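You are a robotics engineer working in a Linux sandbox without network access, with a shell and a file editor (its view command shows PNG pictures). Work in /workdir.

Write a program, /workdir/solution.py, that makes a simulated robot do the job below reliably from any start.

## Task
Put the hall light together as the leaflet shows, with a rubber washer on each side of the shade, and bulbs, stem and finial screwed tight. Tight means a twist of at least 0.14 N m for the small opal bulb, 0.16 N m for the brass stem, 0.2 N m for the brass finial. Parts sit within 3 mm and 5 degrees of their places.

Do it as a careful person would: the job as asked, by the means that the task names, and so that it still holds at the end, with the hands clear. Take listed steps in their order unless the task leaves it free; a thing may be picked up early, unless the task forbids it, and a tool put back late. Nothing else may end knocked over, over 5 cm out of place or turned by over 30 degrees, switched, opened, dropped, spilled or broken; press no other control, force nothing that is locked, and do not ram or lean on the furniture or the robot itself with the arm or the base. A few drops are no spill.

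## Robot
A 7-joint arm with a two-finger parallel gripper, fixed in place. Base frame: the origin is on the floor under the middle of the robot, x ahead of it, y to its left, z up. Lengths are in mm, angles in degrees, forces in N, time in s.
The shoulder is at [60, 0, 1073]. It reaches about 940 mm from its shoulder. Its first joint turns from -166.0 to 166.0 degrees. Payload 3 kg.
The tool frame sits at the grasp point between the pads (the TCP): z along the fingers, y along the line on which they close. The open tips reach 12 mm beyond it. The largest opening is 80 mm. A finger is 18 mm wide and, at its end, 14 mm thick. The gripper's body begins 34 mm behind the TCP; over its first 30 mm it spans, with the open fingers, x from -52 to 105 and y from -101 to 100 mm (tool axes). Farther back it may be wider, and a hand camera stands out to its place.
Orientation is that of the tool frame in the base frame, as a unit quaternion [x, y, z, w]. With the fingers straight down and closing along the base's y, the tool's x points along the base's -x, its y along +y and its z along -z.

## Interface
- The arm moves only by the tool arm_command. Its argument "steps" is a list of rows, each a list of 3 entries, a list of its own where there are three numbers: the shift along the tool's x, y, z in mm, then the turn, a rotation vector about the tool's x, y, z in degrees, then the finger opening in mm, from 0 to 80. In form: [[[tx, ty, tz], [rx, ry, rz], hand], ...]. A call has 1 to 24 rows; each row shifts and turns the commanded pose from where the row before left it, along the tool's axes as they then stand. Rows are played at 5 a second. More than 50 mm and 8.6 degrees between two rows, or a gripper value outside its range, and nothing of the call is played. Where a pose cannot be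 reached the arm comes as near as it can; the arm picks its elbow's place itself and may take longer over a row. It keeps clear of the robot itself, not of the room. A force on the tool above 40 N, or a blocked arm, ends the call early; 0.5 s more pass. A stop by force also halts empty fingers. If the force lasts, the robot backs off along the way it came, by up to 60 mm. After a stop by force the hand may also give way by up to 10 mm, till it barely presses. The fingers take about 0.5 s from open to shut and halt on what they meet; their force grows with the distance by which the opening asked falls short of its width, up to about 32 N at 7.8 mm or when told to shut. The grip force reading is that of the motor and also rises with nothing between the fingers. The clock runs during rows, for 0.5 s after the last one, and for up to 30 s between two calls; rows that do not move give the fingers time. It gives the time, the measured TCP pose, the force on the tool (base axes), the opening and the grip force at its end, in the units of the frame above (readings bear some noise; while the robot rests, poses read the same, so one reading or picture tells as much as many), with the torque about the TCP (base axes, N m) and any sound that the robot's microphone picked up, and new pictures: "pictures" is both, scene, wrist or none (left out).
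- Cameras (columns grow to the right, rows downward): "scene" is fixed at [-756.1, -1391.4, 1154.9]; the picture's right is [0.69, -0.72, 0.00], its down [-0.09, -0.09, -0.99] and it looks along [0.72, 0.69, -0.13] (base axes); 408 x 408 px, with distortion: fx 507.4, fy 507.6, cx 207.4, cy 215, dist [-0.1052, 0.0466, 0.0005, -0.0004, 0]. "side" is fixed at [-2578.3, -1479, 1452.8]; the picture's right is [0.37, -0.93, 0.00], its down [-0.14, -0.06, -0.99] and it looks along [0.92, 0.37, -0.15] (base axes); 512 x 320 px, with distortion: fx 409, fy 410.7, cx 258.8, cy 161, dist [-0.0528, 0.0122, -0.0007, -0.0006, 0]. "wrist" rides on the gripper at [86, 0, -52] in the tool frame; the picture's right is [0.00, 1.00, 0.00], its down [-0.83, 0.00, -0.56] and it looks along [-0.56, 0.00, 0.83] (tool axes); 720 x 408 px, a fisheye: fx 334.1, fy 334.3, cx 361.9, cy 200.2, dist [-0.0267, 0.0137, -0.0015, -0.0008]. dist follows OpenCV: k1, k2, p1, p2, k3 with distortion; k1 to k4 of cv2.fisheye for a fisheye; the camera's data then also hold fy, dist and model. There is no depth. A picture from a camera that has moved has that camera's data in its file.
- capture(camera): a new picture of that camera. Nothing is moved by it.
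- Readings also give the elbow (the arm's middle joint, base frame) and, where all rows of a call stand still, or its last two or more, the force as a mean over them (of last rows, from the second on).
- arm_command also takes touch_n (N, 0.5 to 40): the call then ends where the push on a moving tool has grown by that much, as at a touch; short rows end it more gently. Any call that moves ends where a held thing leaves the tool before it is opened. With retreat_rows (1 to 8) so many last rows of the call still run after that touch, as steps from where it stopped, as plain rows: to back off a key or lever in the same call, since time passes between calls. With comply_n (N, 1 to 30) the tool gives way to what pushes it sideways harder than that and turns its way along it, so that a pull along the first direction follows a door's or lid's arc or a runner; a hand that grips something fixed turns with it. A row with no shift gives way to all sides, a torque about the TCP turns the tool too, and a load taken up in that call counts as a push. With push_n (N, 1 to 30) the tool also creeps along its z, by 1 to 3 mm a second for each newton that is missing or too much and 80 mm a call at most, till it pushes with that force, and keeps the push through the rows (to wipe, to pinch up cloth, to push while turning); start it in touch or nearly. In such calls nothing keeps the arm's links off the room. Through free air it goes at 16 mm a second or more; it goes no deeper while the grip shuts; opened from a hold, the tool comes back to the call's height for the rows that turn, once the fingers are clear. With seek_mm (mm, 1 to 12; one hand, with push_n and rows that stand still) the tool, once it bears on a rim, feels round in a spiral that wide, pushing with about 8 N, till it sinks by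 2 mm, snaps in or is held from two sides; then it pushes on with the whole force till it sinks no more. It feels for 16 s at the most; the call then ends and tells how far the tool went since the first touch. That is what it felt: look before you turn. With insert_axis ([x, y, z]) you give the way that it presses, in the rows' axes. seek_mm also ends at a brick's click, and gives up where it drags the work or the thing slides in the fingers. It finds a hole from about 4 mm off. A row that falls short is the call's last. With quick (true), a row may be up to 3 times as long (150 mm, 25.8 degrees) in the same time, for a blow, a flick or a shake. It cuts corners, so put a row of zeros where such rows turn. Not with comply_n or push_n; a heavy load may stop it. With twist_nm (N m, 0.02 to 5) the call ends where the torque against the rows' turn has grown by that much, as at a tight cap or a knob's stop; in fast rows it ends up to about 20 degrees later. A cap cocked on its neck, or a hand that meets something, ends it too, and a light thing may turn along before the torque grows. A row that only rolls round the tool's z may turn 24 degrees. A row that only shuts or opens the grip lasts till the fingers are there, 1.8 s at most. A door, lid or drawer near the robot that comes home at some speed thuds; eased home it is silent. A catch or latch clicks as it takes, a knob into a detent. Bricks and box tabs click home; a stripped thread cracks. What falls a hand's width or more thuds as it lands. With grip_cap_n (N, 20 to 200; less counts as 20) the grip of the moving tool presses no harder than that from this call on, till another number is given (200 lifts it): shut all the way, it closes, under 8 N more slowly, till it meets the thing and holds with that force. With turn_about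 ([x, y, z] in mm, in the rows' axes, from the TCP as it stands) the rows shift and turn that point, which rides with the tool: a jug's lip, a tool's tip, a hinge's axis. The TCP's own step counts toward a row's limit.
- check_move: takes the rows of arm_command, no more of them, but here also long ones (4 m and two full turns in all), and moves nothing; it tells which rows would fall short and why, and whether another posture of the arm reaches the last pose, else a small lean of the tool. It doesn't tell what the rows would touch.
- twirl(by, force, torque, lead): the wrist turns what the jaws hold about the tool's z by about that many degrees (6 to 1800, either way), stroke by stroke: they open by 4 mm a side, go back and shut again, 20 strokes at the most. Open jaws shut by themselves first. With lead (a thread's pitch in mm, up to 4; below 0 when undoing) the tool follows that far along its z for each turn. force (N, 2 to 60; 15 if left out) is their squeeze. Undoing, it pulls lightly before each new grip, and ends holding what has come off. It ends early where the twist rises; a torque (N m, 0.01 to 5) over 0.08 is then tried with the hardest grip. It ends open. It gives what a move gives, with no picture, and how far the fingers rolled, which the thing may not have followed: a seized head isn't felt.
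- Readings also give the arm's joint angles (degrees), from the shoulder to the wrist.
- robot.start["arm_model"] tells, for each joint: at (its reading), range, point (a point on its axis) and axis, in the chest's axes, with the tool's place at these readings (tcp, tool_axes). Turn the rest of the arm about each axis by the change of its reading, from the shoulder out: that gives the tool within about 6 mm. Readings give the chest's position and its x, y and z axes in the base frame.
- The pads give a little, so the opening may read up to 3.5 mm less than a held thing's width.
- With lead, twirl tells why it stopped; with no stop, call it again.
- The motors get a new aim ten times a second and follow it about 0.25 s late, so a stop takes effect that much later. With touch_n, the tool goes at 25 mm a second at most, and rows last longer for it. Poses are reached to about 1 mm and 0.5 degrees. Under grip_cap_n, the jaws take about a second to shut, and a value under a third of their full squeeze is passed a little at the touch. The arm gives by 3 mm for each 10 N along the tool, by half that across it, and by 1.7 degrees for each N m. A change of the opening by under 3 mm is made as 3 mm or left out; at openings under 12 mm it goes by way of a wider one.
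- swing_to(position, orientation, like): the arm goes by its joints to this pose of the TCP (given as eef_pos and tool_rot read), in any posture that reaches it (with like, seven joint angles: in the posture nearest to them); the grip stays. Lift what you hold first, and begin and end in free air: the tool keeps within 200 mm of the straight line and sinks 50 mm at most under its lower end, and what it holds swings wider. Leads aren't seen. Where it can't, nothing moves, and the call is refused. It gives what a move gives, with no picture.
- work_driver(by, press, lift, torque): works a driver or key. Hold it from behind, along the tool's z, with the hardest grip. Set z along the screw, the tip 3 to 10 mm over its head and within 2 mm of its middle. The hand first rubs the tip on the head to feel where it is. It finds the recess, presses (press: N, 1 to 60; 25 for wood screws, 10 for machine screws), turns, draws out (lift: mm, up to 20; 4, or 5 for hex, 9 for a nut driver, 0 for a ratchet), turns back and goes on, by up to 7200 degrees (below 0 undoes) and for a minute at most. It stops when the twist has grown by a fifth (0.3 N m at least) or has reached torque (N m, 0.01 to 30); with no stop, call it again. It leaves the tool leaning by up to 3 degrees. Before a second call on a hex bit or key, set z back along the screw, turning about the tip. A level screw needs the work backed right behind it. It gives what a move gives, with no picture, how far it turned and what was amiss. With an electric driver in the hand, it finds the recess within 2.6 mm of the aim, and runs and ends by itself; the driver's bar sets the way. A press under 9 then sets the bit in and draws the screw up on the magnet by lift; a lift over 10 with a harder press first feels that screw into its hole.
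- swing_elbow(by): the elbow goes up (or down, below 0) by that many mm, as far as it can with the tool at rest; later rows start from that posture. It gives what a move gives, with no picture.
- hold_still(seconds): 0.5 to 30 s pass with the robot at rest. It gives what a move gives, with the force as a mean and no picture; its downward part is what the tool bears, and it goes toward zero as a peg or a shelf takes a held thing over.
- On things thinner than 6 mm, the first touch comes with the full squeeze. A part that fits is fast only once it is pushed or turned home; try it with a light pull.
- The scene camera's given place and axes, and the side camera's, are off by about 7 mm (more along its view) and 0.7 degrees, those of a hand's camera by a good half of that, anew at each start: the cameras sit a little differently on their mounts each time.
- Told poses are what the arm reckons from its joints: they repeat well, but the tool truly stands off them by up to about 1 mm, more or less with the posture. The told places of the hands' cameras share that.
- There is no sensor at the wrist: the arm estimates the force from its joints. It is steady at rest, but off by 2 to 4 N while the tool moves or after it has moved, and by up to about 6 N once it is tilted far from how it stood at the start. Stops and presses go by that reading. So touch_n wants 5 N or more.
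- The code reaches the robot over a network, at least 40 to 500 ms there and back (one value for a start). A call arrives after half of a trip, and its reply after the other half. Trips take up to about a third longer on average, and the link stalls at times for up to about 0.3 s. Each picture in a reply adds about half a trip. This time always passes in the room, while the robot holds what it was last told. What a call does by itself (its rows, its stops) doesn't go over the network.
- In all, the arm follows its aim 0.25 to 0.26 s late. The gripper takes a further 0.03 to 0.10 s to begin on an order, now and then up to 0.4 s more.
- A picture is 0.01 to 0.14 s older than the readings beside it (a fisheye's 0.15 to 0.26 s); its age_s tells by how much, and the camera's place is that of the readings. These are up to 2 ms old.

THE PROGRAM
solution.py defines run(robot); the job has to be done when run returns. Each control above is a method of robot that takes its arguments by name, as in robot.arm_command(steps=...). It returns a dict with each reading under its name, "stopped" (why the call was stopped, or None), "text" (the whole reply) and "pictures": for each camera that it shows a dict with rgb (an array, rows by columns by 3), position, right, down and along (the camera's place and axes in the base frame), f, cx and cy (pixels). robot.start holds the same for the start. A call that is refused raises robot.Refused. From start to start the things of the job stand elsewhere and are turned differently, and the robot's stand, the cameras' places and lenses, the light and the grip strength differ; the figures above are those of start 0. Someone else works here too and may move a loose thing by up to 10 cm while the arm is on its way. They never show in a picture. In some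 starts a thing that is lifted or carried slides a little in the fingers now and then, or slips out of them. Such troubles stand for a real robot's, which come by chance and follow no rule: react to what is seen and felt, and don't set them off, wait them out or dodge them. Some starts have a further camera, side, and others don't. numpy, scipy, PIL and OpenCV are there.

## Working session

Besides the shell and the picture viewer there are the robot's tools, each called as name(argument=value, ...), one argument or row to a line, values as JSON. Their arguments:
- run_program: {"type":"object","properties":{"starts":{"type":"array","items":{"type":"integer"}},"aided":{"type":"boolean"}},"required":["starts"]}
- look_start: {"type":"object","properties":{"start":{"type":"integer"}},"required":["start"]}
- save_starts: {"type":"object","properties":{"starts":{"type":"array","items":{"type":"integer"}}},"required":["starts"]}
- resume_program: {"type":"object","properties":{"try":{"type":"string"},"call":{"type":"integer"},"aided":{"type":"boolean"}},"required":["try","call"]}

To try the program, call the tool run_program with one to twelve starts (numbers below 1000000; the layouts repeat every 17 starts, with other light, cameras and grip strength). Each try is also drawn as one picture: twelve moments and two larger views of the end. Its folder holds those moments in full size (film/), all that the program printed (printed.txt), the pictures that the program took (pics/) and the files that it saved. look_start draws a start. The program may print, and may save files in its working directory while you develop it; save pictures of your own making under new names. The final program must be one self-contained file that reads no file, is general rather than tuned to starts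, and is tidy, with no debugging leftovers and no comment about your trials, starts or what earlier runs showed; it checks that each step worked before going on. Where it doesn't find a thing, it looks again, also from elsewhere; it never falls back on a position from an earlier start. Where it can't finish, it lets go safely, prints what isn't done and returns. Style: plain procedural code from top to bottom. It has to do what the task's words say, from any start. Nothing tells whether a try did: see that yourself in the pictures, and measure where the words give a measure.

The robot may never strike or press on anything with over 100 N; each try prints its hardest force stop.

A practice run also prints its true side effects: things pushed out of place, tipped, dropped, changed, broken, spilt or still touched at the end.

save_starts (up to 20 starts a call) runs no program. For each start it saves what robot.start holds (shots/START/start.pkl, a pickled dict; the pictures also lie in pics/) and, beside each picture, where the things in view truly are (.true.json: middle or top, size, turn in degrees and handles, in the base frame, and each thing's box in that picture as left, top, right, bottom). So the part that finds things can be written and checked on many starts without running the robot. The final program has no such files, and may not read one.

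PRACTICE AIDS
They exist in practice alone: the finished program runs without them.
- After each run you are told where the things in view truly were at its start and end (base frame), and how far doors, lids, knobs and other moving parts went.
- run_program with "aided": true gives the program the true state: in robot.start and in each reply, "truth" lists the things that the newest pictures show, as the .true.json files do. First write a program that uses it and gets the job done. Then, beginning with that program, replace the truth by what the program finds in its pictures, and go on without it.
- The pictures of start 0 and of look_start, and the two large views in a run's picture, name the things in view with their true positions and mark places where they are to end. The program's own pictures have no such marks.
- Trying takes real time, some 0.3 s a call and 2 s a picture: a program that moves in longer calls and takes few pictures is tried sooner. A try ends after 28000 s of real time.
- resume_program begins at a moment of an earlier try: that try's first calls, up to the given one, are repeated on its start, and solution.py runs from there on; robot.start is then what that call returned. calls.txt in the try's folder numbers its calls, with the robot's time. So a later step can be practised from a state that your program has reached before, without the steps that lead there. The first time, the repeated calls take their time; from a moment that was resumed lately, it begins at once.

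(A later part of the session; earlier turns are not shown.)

run_program(
  starts=[700,701,702,703,704,705,706,707,708,709,710,711],
)

```text
start 700: the program ran to its end; ended at 946 s after 230 calls; force stops 0; side effects: none; picture: runs/057_start700/film.png
truly, at the start (base frame, mm): rubber shade washer middle [560.0, 410.0, 762.0], turned -90.0 degrees; stepped glass shade middle [521.0, -87.0, 811.0], turned -155.0 degrees; rubber shade washer middle [560.0, 480.0, 762.0], turned -90.0 degrees; brass trim disc middle [660.0, 495.0, 765.0], turned -90.0 degrees; small opal bulb middle [383.0, 406.0, 769.0], turned -150.0 degrees; small opal bulb middle [513.0, 582.0, 772.0], turned 43.0 degrees; brass stem middle [644.0, 372.0, 764.0], turned -88.0 degrees; brass finial middle [536.0, 675.0, 751.0], turned -170.0 degrees
truly, at the end (base frame, mm): stepped glass shade middle [591.0, 218.0, 819.0], turned -157.0 degrees; brass trim disc middle [590.0, 219.0, 887.0], turned 159.0 degrees; small opal bulb middle [590.0, 174.0, 804.0], turned 12.0 degrees; small opal bulb middle [590.0, 264.0, 804.0], turned -66.0 degrees; brass stem middle [590.0, 219.0, 833.0], turned 12.0 degrees; brass finial middle [590.0, 219.0, 909.0], turned 172.0 degrees; hall light pan middle [590.0, 219.0, 769.0], turned -90.0 degrees; hall light board middle [560.0, 220.0, 763.0], turned -90.0 degrees; hall light leaflet middle [858.0, 195.0, 873.0], turned -91.0 degrees
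truly, parts that move: white move-in carton left wall turns from 90 (shut) to 0 (open) degrees: 2 at the start, 2 to 2 on the way, 2 at the end; white move-in carton left top flap turns from 90 (shut) to 0 (open) degrees: 0 at the start, 0 to 0 on the way, 0 at the end; white move-in carton front top flap turns from 90 (shut) to 0 (open) degrees: 0 at the start, 0 to 0 on the way, 0 at the end
left bulb: done
right bulb: done
stem: done
lower washer: done
shade: done
upper washer: done
trim disc: done
finial: done

start 701: the program ran to its end; ended at 978 s after 257 calls; force stops 0; side effects: none; picture: runs/057_start701/film.png
truly, at the start (base frame, mm): rubber shade washer middle [510.0, 410.0, 762.0], turned -90.0 degrees; stepped glass shade middle [518.0, -67.0, 811.0], turned -56.0 degrees; rubber shade washer middle [510.0, 480.0, 762.0], turned -90.0 degrees; brass trim disc middle [610.0, 495.0, 765.0], turned -90.0 degrees; small opal bulb middle [370.0, 340.0, 772.0], turned 113.0 degrees; small opal bulb middle [478.0, 578.0, 772.0], turned 87.0 degrees; brass stem middle [441.0, 384.0, 764.0], turned 165.0 degrees; brass finial middle [564.0, 551.0, 768.0], turned -109.0 degrees
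truly, at the end (base frame, mm): rubber shade washer middle [540.0, 218.0, 872.0], turned -79.0 degrees; stepped glass shade middle [541.0, 217.0, 819.0], turned -56.0 degrees; rubber shade washer middle [540.0, 218.0, 880.0], turned 70.0 degrees; brass trim disc middle [540.0, 217.0, 887.0], turned 124.0 degrees; small opal bulb middle [540.0, 173.0, 804.0], turned -26.0 degrees; small opal bulb middle [540.0, 263.0, 804.0], turned -11.0 degrees; brass stem middle [540.0, 218.0, 833.0], turned -35.0 degrees; brass finial middle [540.0, 218.0, 909.0], turned -118.0 degrees; hall light pan middle [540.0, 218.0, 769.0], turned -90.0 degrees; hall light board middle [510.0, 220.0, 763.0], turned -90.0 degrees; hall light leaflet middle [828.0, 205.0, 873.0], turned -86.0 degrees
truly, parts that move: white move-in carton left wall turns from 90 (shut) to 0 (open) degrees: 2 at the start, 2 to 2 on the way, 2 at the end; white move-in carton front top flap turns from 90 (shut) to 0 (open) degrees: 0 at the start, 0 to 0 on the way, 0 at the end; white move-in carton left top flap turns from 90 (shut) to 0 (open) degrees: 0 at the start, 0 to 0 on the way, 0 at the end
left bulb: done
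right bulb: done
stem: done
lower washer: done
shade: done
upper washer: done
trim disc: done
finial: done

start 702: the program ran to its end; ended at 1171 s after 347 calls; force stops 0; side effects: none; picture: runs/057_start702/film.png
truly, at the start (base frame, mm): rubber shade washer middle [510.0, 460.0, 762.0], turned -90.0 degrees; stepped glass shade middle [559.0, 19.0, 811.0], turned -112.0 degrees; rubber shade washer middle [510.0, 530.0, 762.0], turned -90.0 degrees; brass trim disc middle [610.0, 545.0, 765.0], turned -90.0 degrees; small opal bulb middle [343.0, 397.0, 770.0], turned -176.0 degrees; small opal bulb middle [550.0, 733.0, 759.0], turned -162.0 degrees; brass stem middle [353.0, 322.0, 761.0], turned -174.0 degrees; brass finial middle [503.0, 588.0, 768.0], turned -109.0 degrees; hall light pan middle [540.0, 270.0, 769.0], turned -90.0 degrees; hall light board middle [510.0, 270.0, 763.0], turned -90.0 degrees
truly, at the end (base frame, mm): stepped glass shade middle [540.0, 267.0, 819.0], turned -111.0 degrees; brass trim disc middle [540.0, 268.0, 887.0], turned -132.0 degrees; small opal bulb middle [539.0, 223.0, 804.0], turned -59.0 degrees; small opal bulb middle [541.0, 313.0, 804.0], turned -81.0 degrees; brass stem middle [540.0, 268.0, 833.0], turned -53.0 degrees; brass finial middle [540.0, 268.0, 909.0], turned -116.0 degrees; hall light pan middle [540.0, 268.0, 769.0], turned -92.0 degrees; hall light board middle [510.0, 270.0, 763.0], turned -90.0 degrees; hall light leaflet middle [830.0, 210.0, 873.0], turned -80.0 degrees
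truly, parts that move: white move-in carton left bottom flap turns from 90 (shut) to 0 (open) degrees: 0 at the start, 0 to 0 on the way, 0 at the end; white move-in carton left wall turns from 90 (shut) to 0 (open) degrees: 2 at the start, 2 to 2 on the way, 2 at the end; white move-in carton left top flap turns from 90 (shut) to 0 (open) degrees: 0 at the start, 0 to 0 on the way, 0 at the end; white move-in carton front top flap turns from 90 (shut) to 0 (open) degrees: 0 at the start, 0 to 0 on the way, 0 at the end
left bulb: done
right bulb: the arm was stopped on its way (stopped in row 4: the held thing left the tool; the commanded pose is now the measured one)
right bulb: the arm was stopped on its way (stopped in row 4: the held thing left the tool; the commanded pose is now the measured one)
right bulb: done
stem: done
lower washer: done
shade: done
upper washer: done
trim disc: the arm was stopped on its way (stopped in row 5: the held thing left the tool; the commanded pose is now the measured one)
trim disc: done
finial: done

start 703: the program ran to its end; ended at 1074 s after 293 calls; force stops 0; side effects: none; picture: runs/057_start703/film.png
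truly, at the start (base frame, mm): rubber shade washer middle [610.0, 410.0, 762.0], turned -90.0 degrees; stepped glass shade middle [621.0, -73.0, 811.0], turned 143.0 degrees; rubber shade washer middle [610.0, 480.0, 762.0], turned -90.0 degrees; brass trim disc middle [710.0, 495.0, 765.0], turned -90.0 degrees; small opal bulb middle [459.0, 257.0, 771.0], turned 166.0 degrees; small opal bulb middle [675.0, 622.0, 772.0], turned -103.0 degrees; brass stem middle [542.0, 424.0, 764.0], turned 66.0 degrees; brass finial middle [616.0, 526.0, 768.0], turned -170.0 degrees; hall light pan middle [640.0, 220.0, 769.0], turned -90.0 degrees; hall light board middle [610.0, 220.0, 763.0], turned -90.0 degrees
truly, at the end (base frame, mm): stepped glass shade middle [640.0, 219.0, 819.0], turned 146.0 degrees; brass trim disc middle [639.0, 218.0, 887.0], turned -98.0 degrees; small opal bulb middle [639.0, 264.0, 804.0], turned -94.0 degrees; small opal bulb middle [640.0, 174.0, 804.0], turned -78.0 degrees; brass finial middle [640.0, 219.0, 909.0], turned 154.0 degrees; hall light pan middle [640.0, 219.0, 769.0], turned -90.0 degrees; hall light board middle [610.0, 220.0, 763.0], turned -90.0 degrees; hall light leaflet middle [898.0, 153.0, 873.0], turned -90.0 degrees
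left bulb: done
right bulb: done
stem: done
lower washer: the washer has tipped in the fingers
lower washer: done
shade: done
upper washer: done
trim disc: done
finial: done

start 704: the program ran to its end; ended at 897 s after 229 calls; force stops 0; side effects: none; picture: runs/057_start704/film.png
truly, at the start (base frame, mm): rubber shade washer middle [248.0, 544.0, 765.0], turned -44.0 degrees; stepped glass shade middle [614.0, 156.0, 811.0], turned -135.0 degrees; rubber shade washer middle [198.0, 594.0, 762.0], turned -45.0 degrees; brass trim disc middle [258.0, 675.0, 765.0], turned -45.0 degrees; small opal bulb middle [128.0, 436.0, 772.0], turned 172.0 degrees; small opal bulb middle [161.0, 656.0, 772.0], turned 91.0 degrees; brass stem middle [308.0, 556.0, 767.0], turned -63.0 degrees; brass finial middle [99.0, 627.0, 768.0], turned 122.0 degrees; hall light pan middle [403.0, 431.0, 769.0], turned -45.0 degrees; hall light board middle [382.0, 410.0, 763.0], turned -45.0 degrees
truly, at the end (base frame, mm): stepped glass shade middle [401.0, 430.0, 819.0], turned -137.0 degrees; brass trim disc middle [402.0, 429.0, 887.0], turned -78.0 degrees; small opal bulb middle [434.0, 398.0, 804.0], turned -21.0 degrees; small opal bulb middle [370.0, 462.0, 804.0], turned 7.0 degrees; brass stem middle [402.0, 430.0, 833.0], turned -22.0 degrees; brass finial middle [402.0, 430.0, 909.0], turned 93.0 degrees; hall light pan middle [402.0, 430.0, 769.0], turned -45.0 degrees; hall light board middle [382.0, 410.0, 763.0], turned -45.0 degrees; hall light leaflet middle [621.0, 650.0, 873.0], turned -47.0 degrees
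left bulb: done
right bulb: done
stem: done
lower washer: done
shade: done
upper washer: done
trim disc: done
finial: done

start 705: the program ran to its end; ended at 911 s after 230 calls; force stops 0; side effects: none; picture: runs/057_start705/film.png
truly, at the start (base frame, mm): rubber shade washer middle [510.0, 560.0, 762.0], turned -90.0 degrees; stepped glass shade middle [519.0, 52.0, 811.0], turned -81.0 degrees; rubber shade washer middle [510.0, 630.0, 762.0], turned -90.0 degrees; brass trim disc middle [610.0, 645.0, 765.0], turned -90.0 degrees; small opal bulb middle [410.0, 560.0, 792.0], turned -90.0 degrees; small opal bulb middle [406.0, 707.0, 773.0], turned 46.0 degrees; brass stem middle [575.0, 572.0, 764.0], turned 108.0 degrees; brass finial middle [467.0, 709.0, 768.0], turned -26.0 degrees; hall light pan middle [540.0, 370.0, 769.0], turned -90.0 degrees; hall light board middle [510.0, 370.0, 763.0], turned -90.0 degrees; hall light leaflet middle [824.0, 402.0, 873.0], turned -83.0 degrees
truly, at the end (base frame, mm): rubber shade washer middle [539.0, 370.0, 872.0], turned 29.0 degrees; stepped glass shade middle [539.0, 371.0, 819.0], turned -82.0 degrees; rubber shade washer middle [539.0, 370.0, 880.0], turned -85.0 degrees; brass trim disc middle [540.0, 369.0, 887.0], turned -105.0 degrees; small opal bulb middle [539.0, 325.0, 804.0], turned -88.0 degrees; small opal bulb middle [540.0, 415.0, 804.0], turned 91.0 degrees; brass stem middle [539.0, 370.0, 833.0], turned 93.0 degrees; brass finial middle [539.0, 370.0, 908.0], turned -107.0 degrees; hall light pan middle [539.0, 370.0, 769.0], turned -90.0 degrees; hall light board middle [510.0, 370.0, 763.0], turned -90.0 degrees; hall light leaflet middle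 [824.0, 402.0, 873.0], turned -83.0 degrees
left bulb: done
right bulb: done
stem: done
lower washer: done
shade: done
upper washer: done
trim disc: done
finial: done

start 706: the program ran to its end; ended at 867 s after 219 calls; force stops 0; side effects: none; picture: runs/057_start706/film.png
truly, at the start (base frame, mm): rubber shade washer middle [610.0, 510.0, 762.0], turned -90.0 degrees; stepped glass shade middle [623.0, -35.0, 811.0], turned -78.0 degrees; rubber shade washer middle [610.0, 580.0, 762.0], turned -90.0 degrees; brass trim disc middle [710.0, 595.0, 765.0], turned -90.0 degrees; small opal bulb middle [469.0, 423.0, 772.0], turned -24.0 degrees; small opal bulb middle [474.0, 671.0, 772.0], turned 140.0 degrees; brass stem middle [555.0, 515.0, 764.0], turned -179.0 degrees; brass finial middle [549.0, 589.0, 768.0], turned -150.0 degrees
truly, at the end (base frame, mm): stepped glass shade middle [640.0, 318.0, 819.0], turned -84.0 degrees; brass trim disc middle [639.0, 319.0, 887.0], turned 38.0 degrees; small opal bulb middle [640.0, 274.0, 804.0], turned -65.0 degrees; small opal bulb middle [640.0, 364.0, 804.0], turned 123.0 degrees; brass stem middle [640.0, 319.0, 833.0], turned -65.0 degrees; brass finial middle [640.0, 319.0, 909.0], turned -169.0 degrees; hall light pan middle [640.0, 319.0, 769.0], turned -90.0 degrees; hall light board middle [610.0, 320.0, 763.0], turned -90.0 degrees; hall light leaflet middle [947.0, 331.0, 873.0], turned -96.0 degrees
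left bulb: done
right bulb: done
stem: done
lower washer: done
shade: done
upper washer: done
trim disc: done
finial: done

start 707: the program ran to its end; ended at 909 s after 221 calls; force stops 0; side effects: none; picture: runs/057_start707/film.png
truly, at the start (base frame, mm): rubber shade washer middle [510.0, 510.0, 762.0], turned -90.0 degrees; stepped glass shade middle [570.0, 40.0, 811.0], turned -109.0 degrees; rubber shade washer middle [510.0, 580.0, 762.0], turned -90.0 degrees; brass trim disc middle [610.0, 595.0, 765.0], turned -90.0 degrees; small opal bulb middle [382.0, 457.0, 773.0], turned 50.0 degrees; small opal bulb middle [412.0, 646.0, 772.0], turned -89.0 degrees; brass stem middle [371.0, 355.0, 763.0], turned -166.0 degrees; brass finial middle [593.0, 651.0, 768.0], turned -151.0 degrees; hall light board middle [510.0, 320.0, 763.0], turned -90.0 degrees; hall light pan middle [540.0, 320.0, 769.0], turned -90.0 degrees
truly, at the end (base frame, mm): stepped glass shade middle [539.0, 318.0, 819.0], turned -112.0 degrees; brass trim disc middle [539.0, 319.0, 887.0], turned -180.0 degrees; small opal bulb middle [539.0, 364.0, 804.0], turned 79.0 degrees; small opal bulb middle [539.0, 274.0, 804.0], turned -51.0 degrees; brass stem middle [539.0, 319.0, 833.0], turned -52.0 degrees; brass finial middle [539.0, 319.0, 909.0], turned 148.0 degrees; hall light pan middle [539.0, 319.0, 769.0], turned -90.0 degrees; hall light board middle [510.0, 320.0, 763.0], turned -90.0 degrees; hall light leaflet middle [844.0, 358.0, 873.0], turned -97.0 degrees
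truly, parts that move: white move-in carton left bottom flap turns from 90 (shut) to 0 (open) degrees: 0 at the start, 0 to 0 on the way, 0 at the end; white move-in carton left wall turns from 90 (shut) to 0 (open) degrees: 2 at the start, 2 to 2 on the way, 2 at the end; white move-in carton front top flap turns from 90 (shut) to 0 (open) degrees: 0 at the start, 0 to 0 on the way, 0 at the end; white move-in carton left top flap turns from 90 (shut) to 0 (open) degrees: 0 at the start, 0 to 0 on the way, 0 at the end
left bulb: done
right bulb: done
stem: done
lower washer: done
shade: done
upper washer: done
trim disc: done
finial: done

start 708: the program ran to its end; ended at 859 s after 209 calls; force stops 0; side effects: none; picture: runs/057_start708/film.png
truly, at the start (base frame, mm): rubber shade washer middle [610.0, 510.0, 762.0], turned -90.0 degrees; stepped glass shade middle [676.0, 54.0, 811.0], turned -172.0 degrees; rubber shade washer middle [610.0, 580.0, 762.0], turned -90.0 degrees; brass trim disc middle [710.0, 595.0, 765.0], turned -90.0 degrees; small opal bulb middle [459.0, 465.0, 773.0], turned -98.0 degrees; small opal bulb middle [510.0, 595.0, 792.0], turned -90.0 degrees; brass stem middle [694.0, 478.0, 764.0], turned -66.0 degrees; brass finial middle [515.0, 664.0, 768.0], turned 124.0 degrees; hall light board middle [610.0, 320.0, 763.0], turned -90.0 degrees; hall light pan middle [640.0, 320.0, 769.0], turned -90.0 degrees
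truly, at the end (base frame, mm): stepped glass shade middle [639.0, 320.0, 819.0], turned -172.0 degrees; brass trim disc middle [639.0, 319.0, 887.0], turned 50.0 degrees; small opal bulb middle [640.0, 365.0, 804.0], turned -49.0 degrees; small opal bulb middle [639.0, 275.0, 804.0], turned -86.0 degrees; brass stem middle [639.0, 320.0, 833.0], turned -40.0 degrees; brass finial middle [639.0, 320.0, 909.0], turned 88.0 degrees; hall light pan middle [639.0, 320.0, 769.0], turned -90.0 degrees; hall light board middle [610.0, 320.0, 763.0], turned -90.0 degrees; hall light leaflet middle [915.0, 285.0, 873.0], turned -89.0 degrees
left bulb: done
right bulb: done
stem: done
lower washer: done
shade: done
upper washer: done
trim disc: done
finial: done

start 709: the program ran to its end; ended at 1073 s after 260 calls; force stops 0; side effects: none; picture: runs/057_start709/film.png
truly, at the start (base frame, mm): rubber shade washer middle [510.0, 410.0, 762.0], turned -90.0 degrees; stepped glass shade middle [552.0, -93.0, 811.0], turned -29.0 degrees; rubber shade washer middle [510.0, 480.0, 762.0], turned -90.0 degrees; brass trim disc middle [610.0, 495.0, 765.0], turned -90.0 degrees; small opal bulb middle [376.0, 204.0, 772.0], turned 80.0 degrees; small opal bulb middle [567.0, 682.0, 760.0], turned 59.0 degrees; brass stem middle [357.0, 317.0, 761.0], turned 143.0 degrees; brass finial middle [406.0, 563.0, 768.0], turned -46.0 degrees; hall light pan middle [540.0, 220.0, 769.0], turned -90.0 degrees; hall light board middle [510.0, 220.0, 763.0], turned -90.0 degrees; hall light leaflet middle [841.0, 189.0, 873.0], turned -100.0 degrees
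truly, at the end (base frame, mm): stepped glass shade middle [541.0, 217.0, 819.0], turned -28.0 degrees; brass trim disc middle [540.0, 219.0, 887.0], turned -90.0 degrees; small opal bulb middle [540.0, 173.0, 804.0], turned -28.0 degrees; small opal bulb middle [541.0, 263.0, 804.0], turned 121.0 degrees; brass finial middle [540.0, 218.0, 909.0], turned 142.0 degrees; hall light pan middle [540.0, 218.0, 769.0], turned -91.0 degrees; hall light board middle [510.0, 220.0, 763.0], turned -90.0 degrees; hall light leaflet middle [841.0, 189.0, 873.0], turned -100.0 degrees
left bulb: done
right bulb: done
stem: done
lower washer: done
shade: done
upper washer: done
trim disc: done
finial: the arm was stopped on its way (stopped in row 9: the held thing left the tool; the commanded pose is now the measured one)
finial: done

start 710: the program ran to its end; ended at 1013 s after 242 calls; force stops 0; side effects: none; picture: runs/057_start710/film.png
truly, at the start (base frame, mm): rubber shade washer middle [610.0, 460.0, 762.0], turned -90.0 degrees; stepped glass shade middle [661.0, -76.0, 811.0], turned 30.0 degrees; rubber shade washer middle [610.0, 530.0, 762.0], turned -90.0 degrees; brass trim disc middle [710.0, 545.0, 765.0], turned -90.0 degrees; small opal bulb middle [445.0, 381.0, 770.0], turned -163.0 degrees; small opal bulb middle [533.0, 603.0, 772.0], turned 153.0 degrees; brass stem middle [687.0, 477.0, 764.0], turned -81.0 degrees; brass finial middle [499.0, 514.0, 768.0], turned -128.0 degrees; hall light board middle [610.0, 270.0, 763.0], turned -90.0 degrees; hall light pan middle [640.0, 270.0, 769.0], turned -90.0 degrees
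truly, at the end (base frame, mm): stepped glass shade middle [640.0, 268.0, 819.0], turned 28.0 degrees; brass trim disc middle [640.0, 269.0, 887.0], turned 67.0 degrees; small opal bulb middle [640.0, 224.0, 804.0], turned -41.0 degrees; small opal bulb middle [640.0, 314.0, 804.0], turned -94.0 degrees; brass stem middle [640.0, 269.0, 833.0], turned -105.0 degrees; brass finial middle [640.0, 269.0, 909.0], turned 168.0 degrees; hall light pan middle [640.0, 269.0, 769.0], turned -90.0 degrees; hall light board middle [610.0, 270.0, 763.0], turned -90.0 degrees; hall light leaflet middle [928.0, 354.0, 873.0], turned -86.0 degrees
truly, parts that move: white move-in carton left bottom flap turns from 90 (shut) to 0 (open) degrees: 0 at the start, 0 to 0 on the way, 0 at the end; white move-in carton left wall turns from 90 (shut) to 0 (open) degrees: 2 at the start, 2 to 2 on the way, 2 at the end; white move-in carton front top flap turns from 90 (shut) to 0 (open) degrees: 0 at the start, 0 to 0 on the way, 0 at the end; white move-in carton left top flap turns from 90 (shut) to 0 (open) degrees: 0 at the start, 0 to 0 on the way, 0 at the end
left bulb: done
right bulb: done
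stem: done
lower washer: done
shade: done
upper washer: done
trim disc: done
finial: done

start 711: the program ran to its end; ended at 901 s after 233 calls; force stops 0; side effects: none; picture: runs/057_start711/film.png
truly, at the start (base frame, mm): rubber shade washer middle [651.0, -71.0, 762.0], turned -135.0 degrees; stepped glass shade middle [301.0, -450.0, 811.0], turned 81.0 degrees; rubber shade washer middle [700.0, -21.0, 762.0], turned -135.0 degrees; brass trim disc middle [781.0, -81.0, 765.0], turned -135.0 degrees; small opal bulb middle [500.0, -4.0, 772.0], turned -31.0 degrees; small opal bulb middle [640.0, 60.0, 792.0], turned -135.0 degrees; brass stem middle [459.0, -36.0, 758.0], turned 67.0 degrees; brass finial middle [819.0, 81.0, 768.0], turned -37.0 degrees; hall light board middle [516.0, -205.0, 763.0], turned -135.0 degrees; hall light pan middle [537.0, -226.0, 769.0], turned -135.0 degrees
truly, at the end (base frame, mm): stepped glass shade middle [537.0, -225.0, 819.0], turned 80.0 degrees; brass trim disc middle [538.0, -226.0, 887.0], turned 156.0 degrees; small opal bulb middle [505.0, -258.0, 804.0], turned -108.0 degrees; small opal bulb middle [569.0, -194.0, 804.0], turned -134.0 degrees; brass finial middle [537.0, -226.0, 909.0], turned -41.0 degrees; hall light pan middle [537.0, -226.0, 769.0], turned -135.0 degrees; hall light board middle [516.0, -205.0, 763.0], turned -135.0 degrees; hall light leaflet middle [777.0, -414.0, 873.0], turned -130.0 degrees
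left bulb: done
right bulb: done
stem: done
lower washer: done
shade: done
upper washer: done
trim disc: done
finial: done
```

```bash
cd /workdir; ls runs/057_start702/film | tr '\n' ' '; python3 - <<'EOF'
import cv2,glob,numpy as np
ims=[]
for s in range(700,712):
    f=sorted(glob.glob('/workdir/runs/057_start%d/pics/*_wrist.png'%s))[-1]
    im=cv2.imread(f)[20:400,170:550].copy(); cv2.putText(im,str(s),(4,18),0,.6,(0,0,255),2); ims.append(im)
cv2.imwrite('/workdir/v/a.png',np.vstack([np.hstack(ims[i:i+4]) for i in range(0,12,4)]))
EOF
```

```text
00_0s.png 01_26s.png 02_70s.png 03_93s.png 04_131s.png 05_230s.png 06_324s.png 07_411s.png 08_560s.png 09_755s.png 10_936s.png 11_1171s.png 
```

View /workdir/v/a.png

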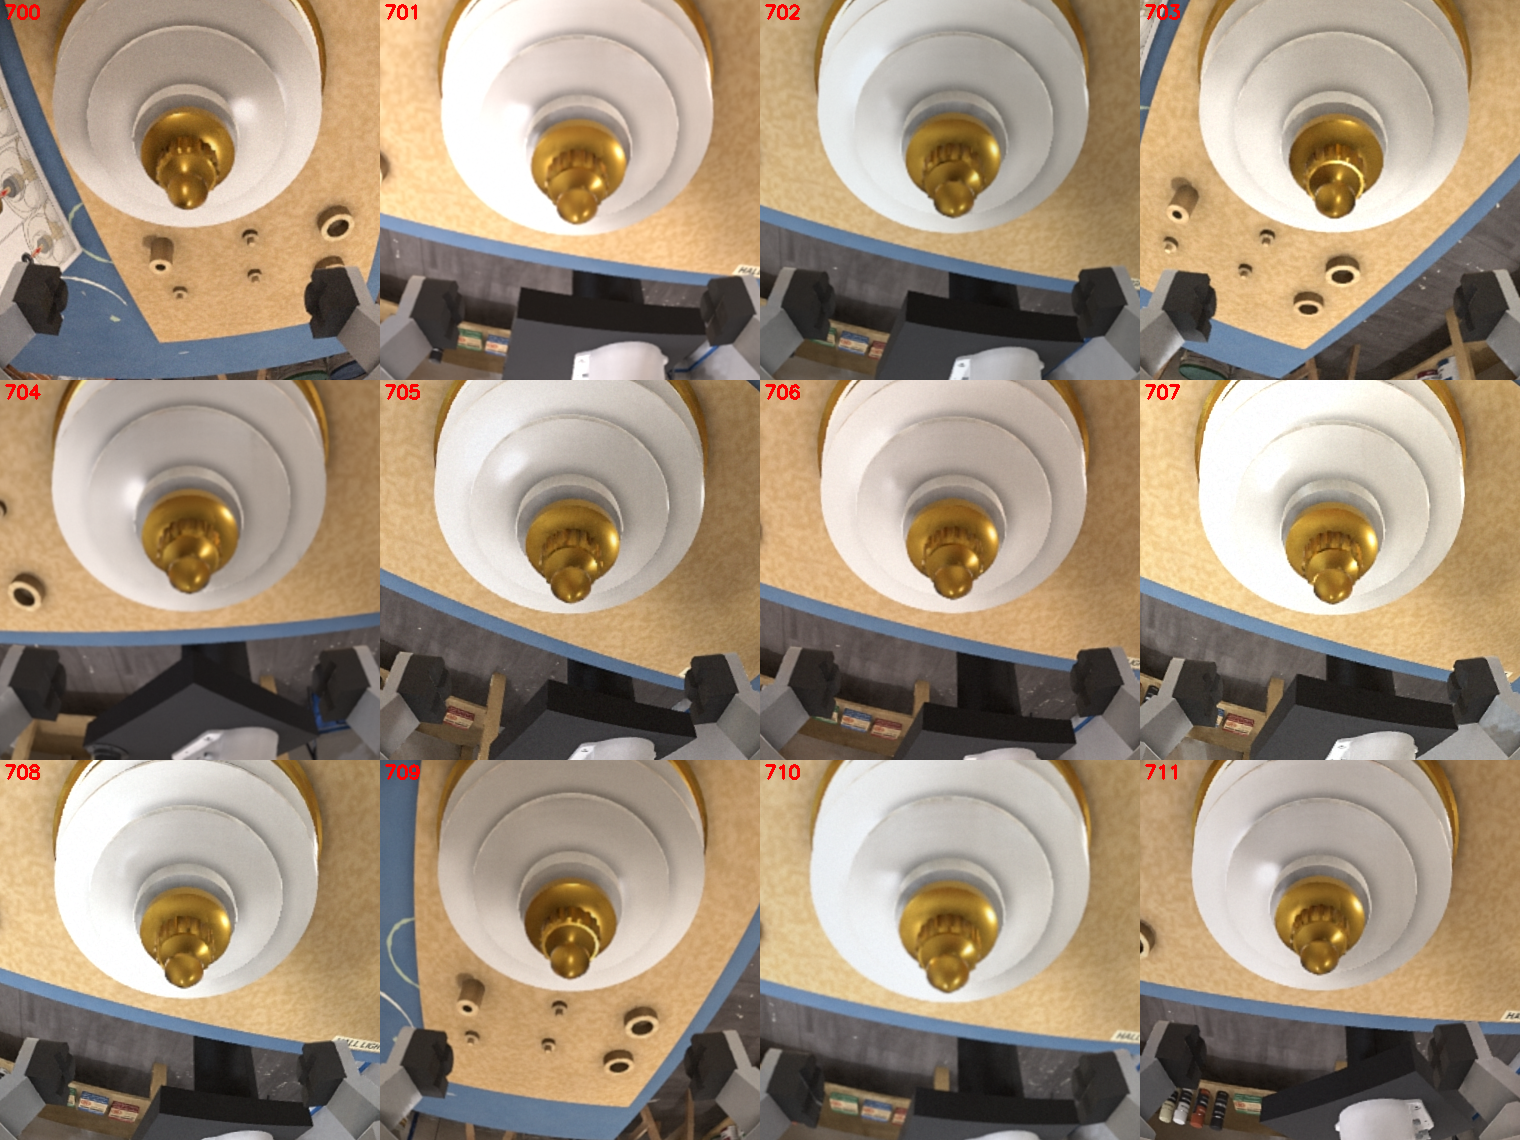

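View /workdir/runs/057_start702/film.png

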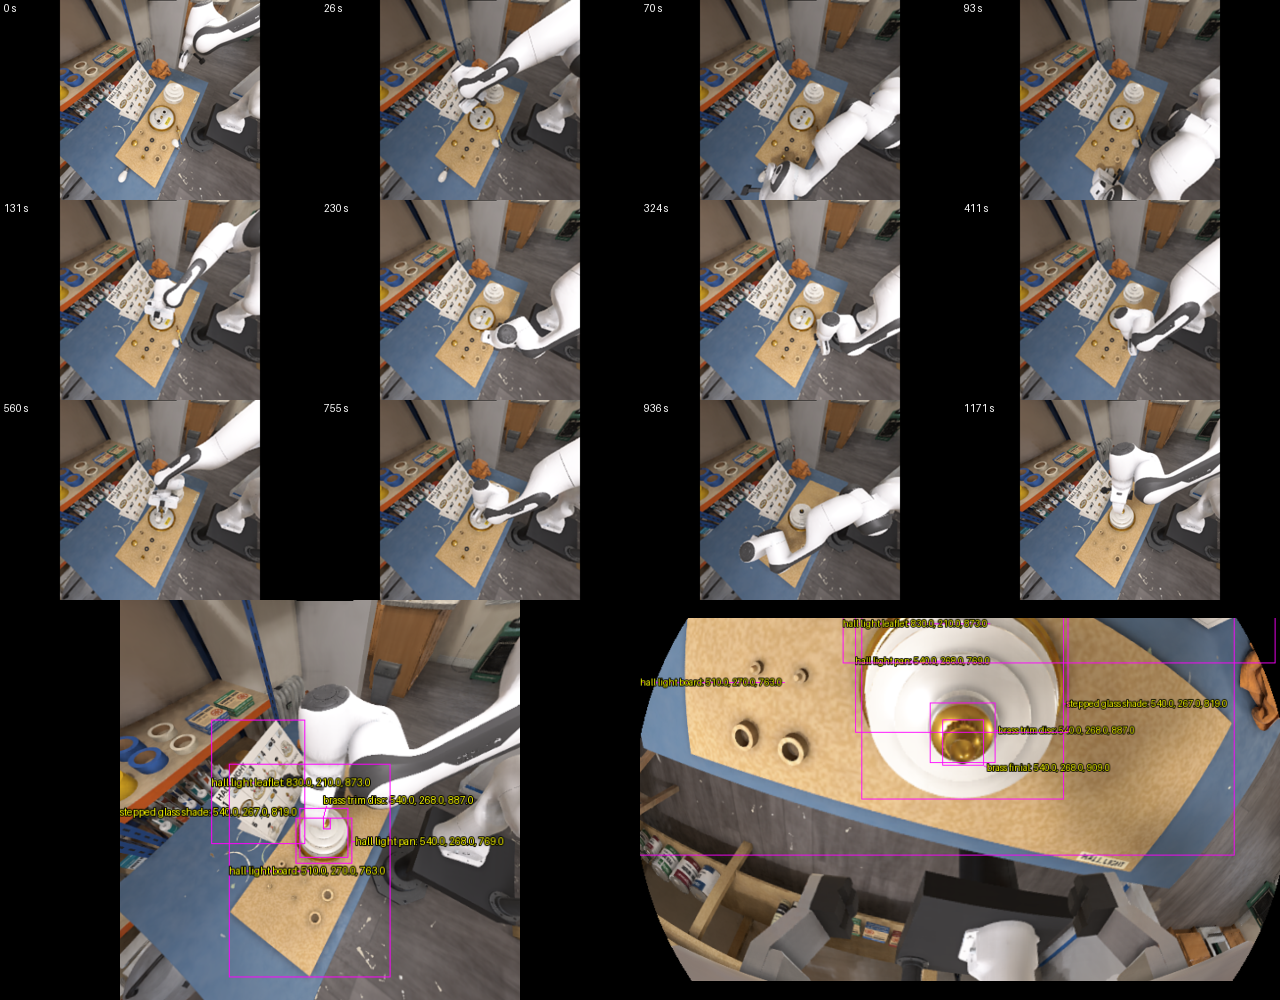

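run_program(
  starts=[712,713,714,715,716,717,718,719,720,721],
)

```text
start 712: the program ran to its end; ended at 925 s after 211 calls; force stops 0; side effects: none; picture: runs/058_start712/film.png
truly, at the start (base frame, mm): rubber shade washer middle [510.0, 510.0, 762.0], turned -90.0 degrees; stepped glass shade middle [517.0, -21.0, 811.0], turned -22.0 degrees; rubber shade washer middle [510.0, 580.0, 762.0], turned -90.0 degrees; brass trim disc middle [610.0, 595.0, 765.0], turned -90.0 degrees; small opal bulb middle [379.0, 384.0, 772.0], turned -51.0 degrees; small opal bulb middle [489.0, 749.0, 768.0], turned 126.0 degrees; brass stem middle [336.0, 504.0, 756.0], turned -143.0 degrees; brass finial middle [420.0, 708.0, 768.0], turned 33.0 degrees
truly, at the end (base frame, mm): stepped glass shade middle [539.0, 320.0, 819.0], turned -22.0 degrees; rubber shade washer middle [539.0, 319.0, 880.0], turned -60.0 degrees; brass trim disc middle [539.0, 319.0, 887.0], turned -140.0 degrees; small opal bulb middle [539.0, 274.0, 804.0], turned -59.0 degrees; small opal bulb middle [539.0, 364.0, 804.0], turned -28.0 degrees; brass stem middle [539.0, 319.0, 833.0], turned -145.0 degrees; brass finial middle [539.0, 319.0, 909.0], turned 24.0 degrees; hall light pan middle [539.0, 319.0, 769.0], turned -90.0 degrees; hall light board middle [510.0, 320.0, 763.0], turned -90.0 degrees; hall light leaflet middle [820.0, 295.0, 873.0], turned -91.0 degrees
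truly, parts that move: white move-in carton left wall turns from 90 (shut) to 0 (open) degrees: 2 at the start, 2 to 2 on the way, 2 at the end
left bulb: done
right bulb: done
stem: done
lower washer: done
shade: done
upper washer: done
trim disc: done
finial: done

start 713: the program ran to its end; ended at 1235 s after 386 calls; force stops 0; side effects: none; picture: runs/058_start713/film.png
truly, at the start (base frame, mm): rubber shade washer middle [510.0, 460.0, 762.0], turned -90.0 degrees; stepped glass shade middle [572.0, -40.0, 811.0], turned 85.0 degrees; rubber shade washer middle [510.0, 530.0, 762.0], turned -90.0 degrees; brass trim disc middle [610.0, 545.0, 765.0], turned -90.0 degrees; small opal bulb middle [363.0, 379.0, 772.0], turned -66.0 degrees; small opal bulb middle [404.0, 635.0, 772.0], turned 178.0 degrees; brass stem middle [439.0, 452.0, 764.0], turned -55.0 degrees; brass finial middle [506.0, 714.0, 756.0], turned -23.0 degrees
truly, at the end (base frame, mm): stepped glass shade middle [539.0, 269.0, 819.0], turned 85.0 degrees; brass trim disc middle [540.0, 269.0, 887.0], turned -158.0 degrees; small opal bulb middle [540.0, 314.0, 804.0], turned -58.0 degrees; brass finial middle [527.0, 806.0, 756.0], turned -26.0 degrees
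left bulb: done
right bulb: done
stem: done
lower washer: done
shade: done
upper washer: done
trim disc: done
finial: there is no way to grip the finial where it is
finial: there is no way to grip the finial where it is
finial: there is no way to grip the finial where it is
finial: there is no way to grip the finial where it is
finial: there is no way to grip the finial where it is
finial: there is no way to grip the finial where it is
finial: there is no way to grip the finial where it is
finial: there is no way to grip the finial where it is
Stopped: the finial could not be fitted. Not done: finial.

start 714: the program ran to its end; ended at 914 s after 221 calls; force stops 0; side effects: none; picture: runs/058_start714/film.png
truly, at the start (base frame, mm): rubber shade washer middle [686.0, -35.0, 762.0], turned -135.0 degrees; stepped glass shade middle [331.0, -424.0, 811.0], turned -15.0 degrees; rubber shade washer middle [735.0, 14.0, 762.0], turned -135.0 degrees; brass trim disc middle [817.0, -46.0, 765.0], turned -135.0 degrees; small opal bulb middle [522.0, 9.0, 772.0], turned 58.0 degrees; small opal bulb middle [715.0, 139.0, 771.0], turned 104.0 degrees; brass stem middle [755.0, -137.0, 764.0], turned -71.0 degrees; brass finial middle [622.0, 74.0, 768.0], turned 98.0 degrees; hall light pan middle [573.0, -191.0, 769.0], turned -135.0 degrees; hall light board middle [552.0, -170.0, 763.0], turned -135.0 degrees
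truly, at the end (base frame, mm): rubber shade washer middle [574.0, -190.0, 872.0], turned -125.0 degrees; stepped glass shade middle [572.0, -189.0, 819.0], turned -16.0 degrees; rubber shade washer middle [573.0, -189.0, 880.0], turned -135.0 degrees; brass trim disc middle [573.0, -189.0, 887.0], turned 135.0 degrees; small opal bulb middle [605.0, -158.0, 804.0], turned 45.0 degrees; small opal bulb middle [541.0, -222.0, 804.0], turned -154.0 degrees; brass stem middle [573.0, -190.0, 833.0], turned -114.0 degrees; brass finial middle [573.0, -190.0, 909.0], turned 20.0 degrees; hall light pan middle [573.0, -190.0, 769.0], turned -134.0 degrees; hall light board middle [552.0, -170.0, 763.0], turned -135.0 degrees; hall light leaflet middle [783.0, -367.0, 873.0], turned -136.0 degrees
truly, parts that move: white move-in carton left wall turns from 90 (shut) to 0 (open) degrees: 2 at the start, 2 to 2 on the way, 2 at the end; white move-in carton front top flap turns from 90 (shut) to 0 (open) degrees: 0 at the start, 0 to 0 on the way, 0 at the end
left bulb: done
right bulb: done
stem: done
lower washer: done
shade: done
upper washer: done
trim disc: done
finial: done

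start 715: the program ran to its end; ended at 874 s after 216 calls; force stops 0; side effects: none; picture: runs/058_start715/film.png
truly, at the start (base frame, mm): rubber shade washer middle [560.0, 410.0, 762.0], turned -90.0 degrees; stepped glass shade middle [511.0, -47.0, 811.0], turned 150.0 degrees; rubber shade washer middle [560.0, 480.0, 762.0], turned -90.0 degrees; brass trim disc middle [660.0, 495.0, 765.0], turned -90.0 degrees; small opal bulb middle [404.0, 322.0, 771.0], turned -175.0 degrees; small opal bulb middle [510.0, 622.0, 772.0], turned -58.0 degrees; brass stem middle [400.0, 385.0, 758.0], turned 162.0 degrees; brass finial middle [662.0, 596.0, 768.0], turned -161.0 degrees; hall light board middle [560.0, 220.0, 763.0], turned -90.0 degrees; hall light pan middle [590.0, 220.0, 769.0], turned -90.0 degrees
truly, at the end (base frame, mm): stepped glass shade middle [591.0, 221.0, 819.0], turned 150.0 degrees; brass trim disc middle [591.0, 220.0, 887.0], turned 119.0 degrees; small opal bulb middle [591.0, 265.0, 804.0], turned -102.0 degrees; brass finial middle [591.0, 220.0, 909.0], turned -148.0 degrees; hall light pan middle [591.0, 220.0, 769.0], turned -90.0 degrees; hall light board middle [560.0, 220.0, 763.0], turned -90.0 degrees; hall light leaflet middle [881.0, 141.0, 873.0], turned -90.0 degrees
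left bulb: done
right bulb: done
stem: done
lower washer: done
shade: done
upper washer: done
trim disc: done
finial: done

start 716: the program ran to its end; ended at 1015 s after 267 calls; force stops 0; side effects: none; picture: runs/058_start716/film.png
truly, at the start (base frame, mm): rubber shade washer middle [660.0, 460.0, 762.0], turned -90.0 degrees; stepped glass shade middle [665.0, -48.0, 811.0], turned -147.0 degrees; rubber shade washer middle [660.0, 530.0, 762.0], turned -90.0 degrees; brass trim disc middle [760.0, 545.0, 765.0], turned -90.0 degrees; small opal bulb middle [510.0, 438.0, 772.0], turned -69.0 degrees; small opal bulb middle [635.0, 676.0, 772.0], turned -14.0 degrees; brass stem middle [590.0, 457.0, 764.0], turned -14.0 degrees; brass finial middle [566.0, 602.0, 768.0], turned 104.0 degrees
truly, at the end (base frame, mm): stepped glass shade middle [689.0, 270.0, 819.0], turned -147.0 degrees; brass trim disc middle [689.0, 269.0, 887.0], turned -69.0 degrees; small opal bulb middle [690.0, 315.0, 804.0], turned -79.0 degrees; brass finial middle [689.0, 270.0, 909.0], turned 51.0 degrees; hall light pan middle [689.0, 270.0, 769.0], turned -90.0 degrees; hall light board middle [660.0, 270.0, 763.0], turned -90.0 degrees; hall light leaflet middle [999.0, 267.0, 873.0], turned -93.0 degrees
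left bulb: done
right bulb: done
stem: done
lower washer: done
shade: done
upper washer: done
trim disc: the disc has tipped in the fingers
trim disc: done
finial: done

start 717: the program ran to its end; ended at 924 s after 240 calls; force stops 0; side effects: none; picture: runs/058_start717/film.png
truly, at the start (base frame, mm): rubber shade washer middle [560.0, 410.0, 762.0], turned -90.0 degrees; stepped glass shade middle [521.0, -87.0, 811.0], turned -155.0 degrees; rubber shade washer middle [560.0, 480.0, 762.0], turned -90.0 degrees; brass trim disc middle [660.0, 495.0, 765.0], turned -90.0 degrees; small opal bulb middle [383.0, 406.0, 769.0], turned -150.0 degrees; small opal bulb middle [513.0, 582.0, 772.0], turned 43.0 degrees; brass stem middle [644.0, 372.0, 764.0], turned -88.0 degrees; brass finial middle [536.0, 675.0, 751.0], turned -170.0 degrees; hall light board middle [560.0, 220.0, 763.0], turned -90.0 degrees; hall light pan middle [590.0, 220.0, 769.0], turned -90.0 degrees
truly, at the end (base frame, mm): stepped glass shade middle [589.0, 221.0, 819.0], turned -156.0 degrees; brass trim disc middle [589.0, 220.0, 887.0], turned 141.0 degrees; small opal bulb middle [589.0, 175.0, 804.0], turned -79.0 degrees; small opal bulb middle [590.0, 265.0, 804.0], turned -67.0 degrees; brass finial middle [589.0, 220.0, 909.0], turned 158.0 degrees; hall light pan middle [589.0, 220.0, 769.0], turned -90.0 degrees; hall light board middle [560.0, 220.0, 763.0], turned -90.0 degrees; hall light leaflet middle [858.0, 195.0, 873.0], turned -91.0 degrees
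left bulb: done
right bulb: done
stem: done
lower washer: done
shade: done
upper washer: done
trim disc: done
finial: done

start 718: the program ran to its end; ended at 908 s after 233 calls; force stops 0; side effects: none; picture: runs/058_start718/film.png
truly, at the start (base frame, mm): rubber shade washer middle [510.0, 410.0, 762.0], turned -90.0 degrees; stepped glass shade middle [518.0, -67.0, 811.0], turned -56.0 degrees; rubber shade washer middle [510.0, 480.0, 762.0], turned -90.0 degrees; brass trim disc middle [610.0, 495.0, 765.0], turned -90.0 degrees; small opal bulb middle [370.0, 340.0, 772.0], turned 113.0 degrees; small opal bulb middle [478.0, 578.0, 772.0], turned 87.0 degrees; brass stem middle [441.0, 384.0, 764.0], turned 165.0 degrees; brass finial middle [564.0, 551.0, 768.0], turned -109.0 degrees; hall light pan middle [540.0, 220.0, 769.0], turned -90.0 degrees; hall light board middle [510.0, 220.0, 763.0], turned -90.0 degrees; hall light leaflet middle [828.0, 204.0, 873.0], turned -86.0 degrees
truly, at the end (base frame, mm): stepped glass shade middle [540.0, 221.0, 819.0], turned -58.0 degrees; brass trim disc middle [541.0, 220.0, 887.0], turned 142.0 degrees; small opal bulb middle [540.0, 175.0, 804.0], turned -29.0 degrees; small opal bulb middle [540.0, 265.0, 804.0], turned 4.0 degrees; brass finial middle [540.0, 220.0, 909.0], turned -117.0 degrees; hall light pan middle [540.0, 220.0, 769.0], turned -90.0 degrees; hall light board middle [510.0, 220.0, 763.0], turned -90.0 degrees; hall light leaflet middle [828.0, 204.0, 873.0], turned -86.0 degrees
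truly, parts that move: white move-in carton front bottom flap turns from 90 (shut) to 0 (open) degrees: 0 at the start, 0 to 0 on the way, 0 at the end; white move-in carton left wall turns from 90 (shut) to 0 (open) degrees: 2 at the start, 2 to 2 on the way, 2 at the end; white move-in carton front top flap turns from 90 (shut) to 0 (open) degrees: 0 at the start, 0 to 0 on the way, 0 at the end; white move-in carton left top flap turns from 90 (shut) to 0 (open) degrees: 0 at the start, 0 to 0 on the way, 0 at the end
left bulb: done
right bulb: done
stem: done
lower washer: done
shade: done
upper washer: done
trim disc: done
finial: done

start 719: the program ran to its end; ended at 917 s after 225 calls; force stops 0; side effects: none; picture: runs/058_start719/film.png
truly, at the start (base frame, mm): rubber shade washer middle [510.0, 460.0, 762.0], turned -90.0 degrees; stepped glass shade middle [559.0, 19.0, 811.0], turned -112.0 degrees; rubber shade washer middle [510.0, 530.0, 762.0], turned -90.0 degrees; brass trim disc middle [610.0, 545.0, 765.0], turned -90.0 degrees; small opal bulb middle [343.0, 397.0, 770.0], turned -176.0 degrees; small opal bulb middle [550.0, 733.0, 759.0], turned -162.0 degrees; brass stem middle [353.0, 322.0, 761.0], turned -174.0 degrees; brass finial middle [503.0, 588.0, 768.0], turned -109.0 degrees; hall light pan middle [540.0, 270.0, 769.0], turned -90.0 degrees; hall light board middle [510.0, 270.0, 763.0], turned -90.0 degrees
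truly, at the end (base frame, mm): stepped glass shade middle [540.0, 267.0, 819.0], turned -112.0 degrees; brass trim disc middle [540.0, 268.0, 887.0], turned -157.0 degrees; small opal bulb middle [540.0, 223.0, 804.0], turned -27.0 degrees; brass finial middle [540.0, 268.0, 909.0], turned -114.0 degrees; hall light pan middle [540.0, 268.0, 769.0], turned -90.0 degrees; hall light board middle [510.0, 270.0, 763.0], turned -90.0 degrees; hall light leaflet middle [830.0, 210.0, 873.0], turned -80.0 degrees
left bulb: done
right bulb: done
stem: done
lower washer: done
shade: done
upper washer: done
trim disc: done
finial: done

start 720: the program ran to its end; ended at 925 s after 254 calls; force stops 0; side effects: none; picture: runs/058_start720/film.png
truly, at the start (base frame, mm): rubber shade washer middle [610.0, 410.0, 762.0], turned -90.0 degrees; stepped glass shade middle [621.0, -73.0, 811.0], turned 143.0 degrees; rubber shade washer middle [610.0, 480.0, 762.0], turned -90.0 degrees; brass trim disc middle [710.0, 495.0, 765.0], turned -90.0 degrees; small opal bulb middle [459.0, 257.0, 771.0], turned 166.0 degrees; small opal bulb middle [675.0, 622.0, 772.0], turned -103.0 degrees; brass stem middle [542.0, 424.0, 764.0], turned 66.0 degrees; brass finial middle [616.0, 526.0, 768.0], turned -170.0 degrees; hall light board middle [610.0, 220.0, 763.0], turned -90.0 degrees; hall light pan middle [640.0, 220.0, 769.0], turned -90.0 degrees
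truly, at the end (base frame, mm): stepped glass shade middle [641.0, 221.0, 819.0], turned 143.0 degrees; brass trim disc middle [640.0, 221.0, 887.0], turned -90.0 degrees; small opal bulb middle [640.0, 265.0, 804.0], turned -80.0 degrees; small opal bulb middle [640.0, 175.0, 804.0], turned -77.0 degrees; brass finial middle [640.0, 220.0, 909.0], turned 152.0 degrees; hall light pan middle [640.0, 220.0, 769.0], turned -90.0 degrees; hall light board middle [610.0, 220.0, 763.0], turned -90.0 degrees; hall light leaflet middle [898.0, 153.0, 873.0], turned -90.0 degrees
left bulb: done
right bulb: done
stem: done
lower washer: done
shade: done
upper washer: done
trim disc: done
finial: done

start 721: the program ran to its end; ended at 922 s after 245 calls; force stops 0; side effects: none; picture: runs/058_start721/film.png
truly, at the start (base frame, mm): rubber shade washer middle [248.0, 544.0, 765.0], turned -44.0 degrees; stepped glass shade middle [614.0, 156.0, 811.0], turned -135.0 degrees; rubber shade washer middle [198.0, 594.0, 762.0], turned -45.0 degrees; brass trim disc middle [258.0, 675.0, 765.0], turned -45.0 degrees; small opal bulb middle [128.0, 436.0, 772.0], turned 172.0 degrees; small opal bulb middle [162.0, 656.0, 772.0], turned 91.0 degrees; brass stem middle [308.0, 556.0, 767.0], turned -63.0 degrees; brass finial middle [100.0, 627.0, 768.0], turned 122.0 degrees; hall light pan middle [403.0, 431.0, 769.0], turned -45.0 degrees; hall light board middle [382.0, 410.0, 763.0], turned -45.0 degrees; hall light leaflet middle [621.0, 650.0, 873.0], turned -47.0 degrees
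truly, at the end (base frame, mm): stepped glass shade middle [404.0, 430.0, 819.0], turned -135.0 degrees; brass trim disc middle [404.0, 430.0, 887.0], turned -68.0 degrees; small opal bulb middle [436.0, 397.0, 804.0], turned 9.0 degrees; small opal bulb middle [373.0, 462.0, 804.0], turned -16.0 degrees; brass stem middle [405.0, 429.0, 833.0], turned -25.0 degrees; brass finial middle [405.0, 429.0, 909.0], turned 99.0 degrees; hall light pan middle [405.0, 429.0, 769.0], turned -46.0 degrees; hall light board middle [382.0, 410.0, 763.0], turned -45.0 degrees; hall light leaflet middle [621.0, 650.0, 873.0], turned -47.0 degrees
truly, parts that move: white move-in carton left bottom flap turns from 90 (shut) to 0 (open) degrees: 0 at the start, 0 to 0 on the way, 0 at the end; white move-in carton left wall turns from 90 (shut) to 0 (open) degrees: 2 at the start, 2 to 2 on the way, 2 at the end; white move-in carton front top flap turns from 90 (shut) to 0 (open) degrees: 0 at the start, 0 to 0 on the way, 0 at the end; white move-in carton left top flap turns from 90 (shut) to 0 (open) degrees: 0 at the start, 0 to 0 on the way, 0 at the end
left bulb: done
right bulb: done
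stem: done
lower washer: done
shade: done
upper washer: done
trim disc: done
finial: done
```

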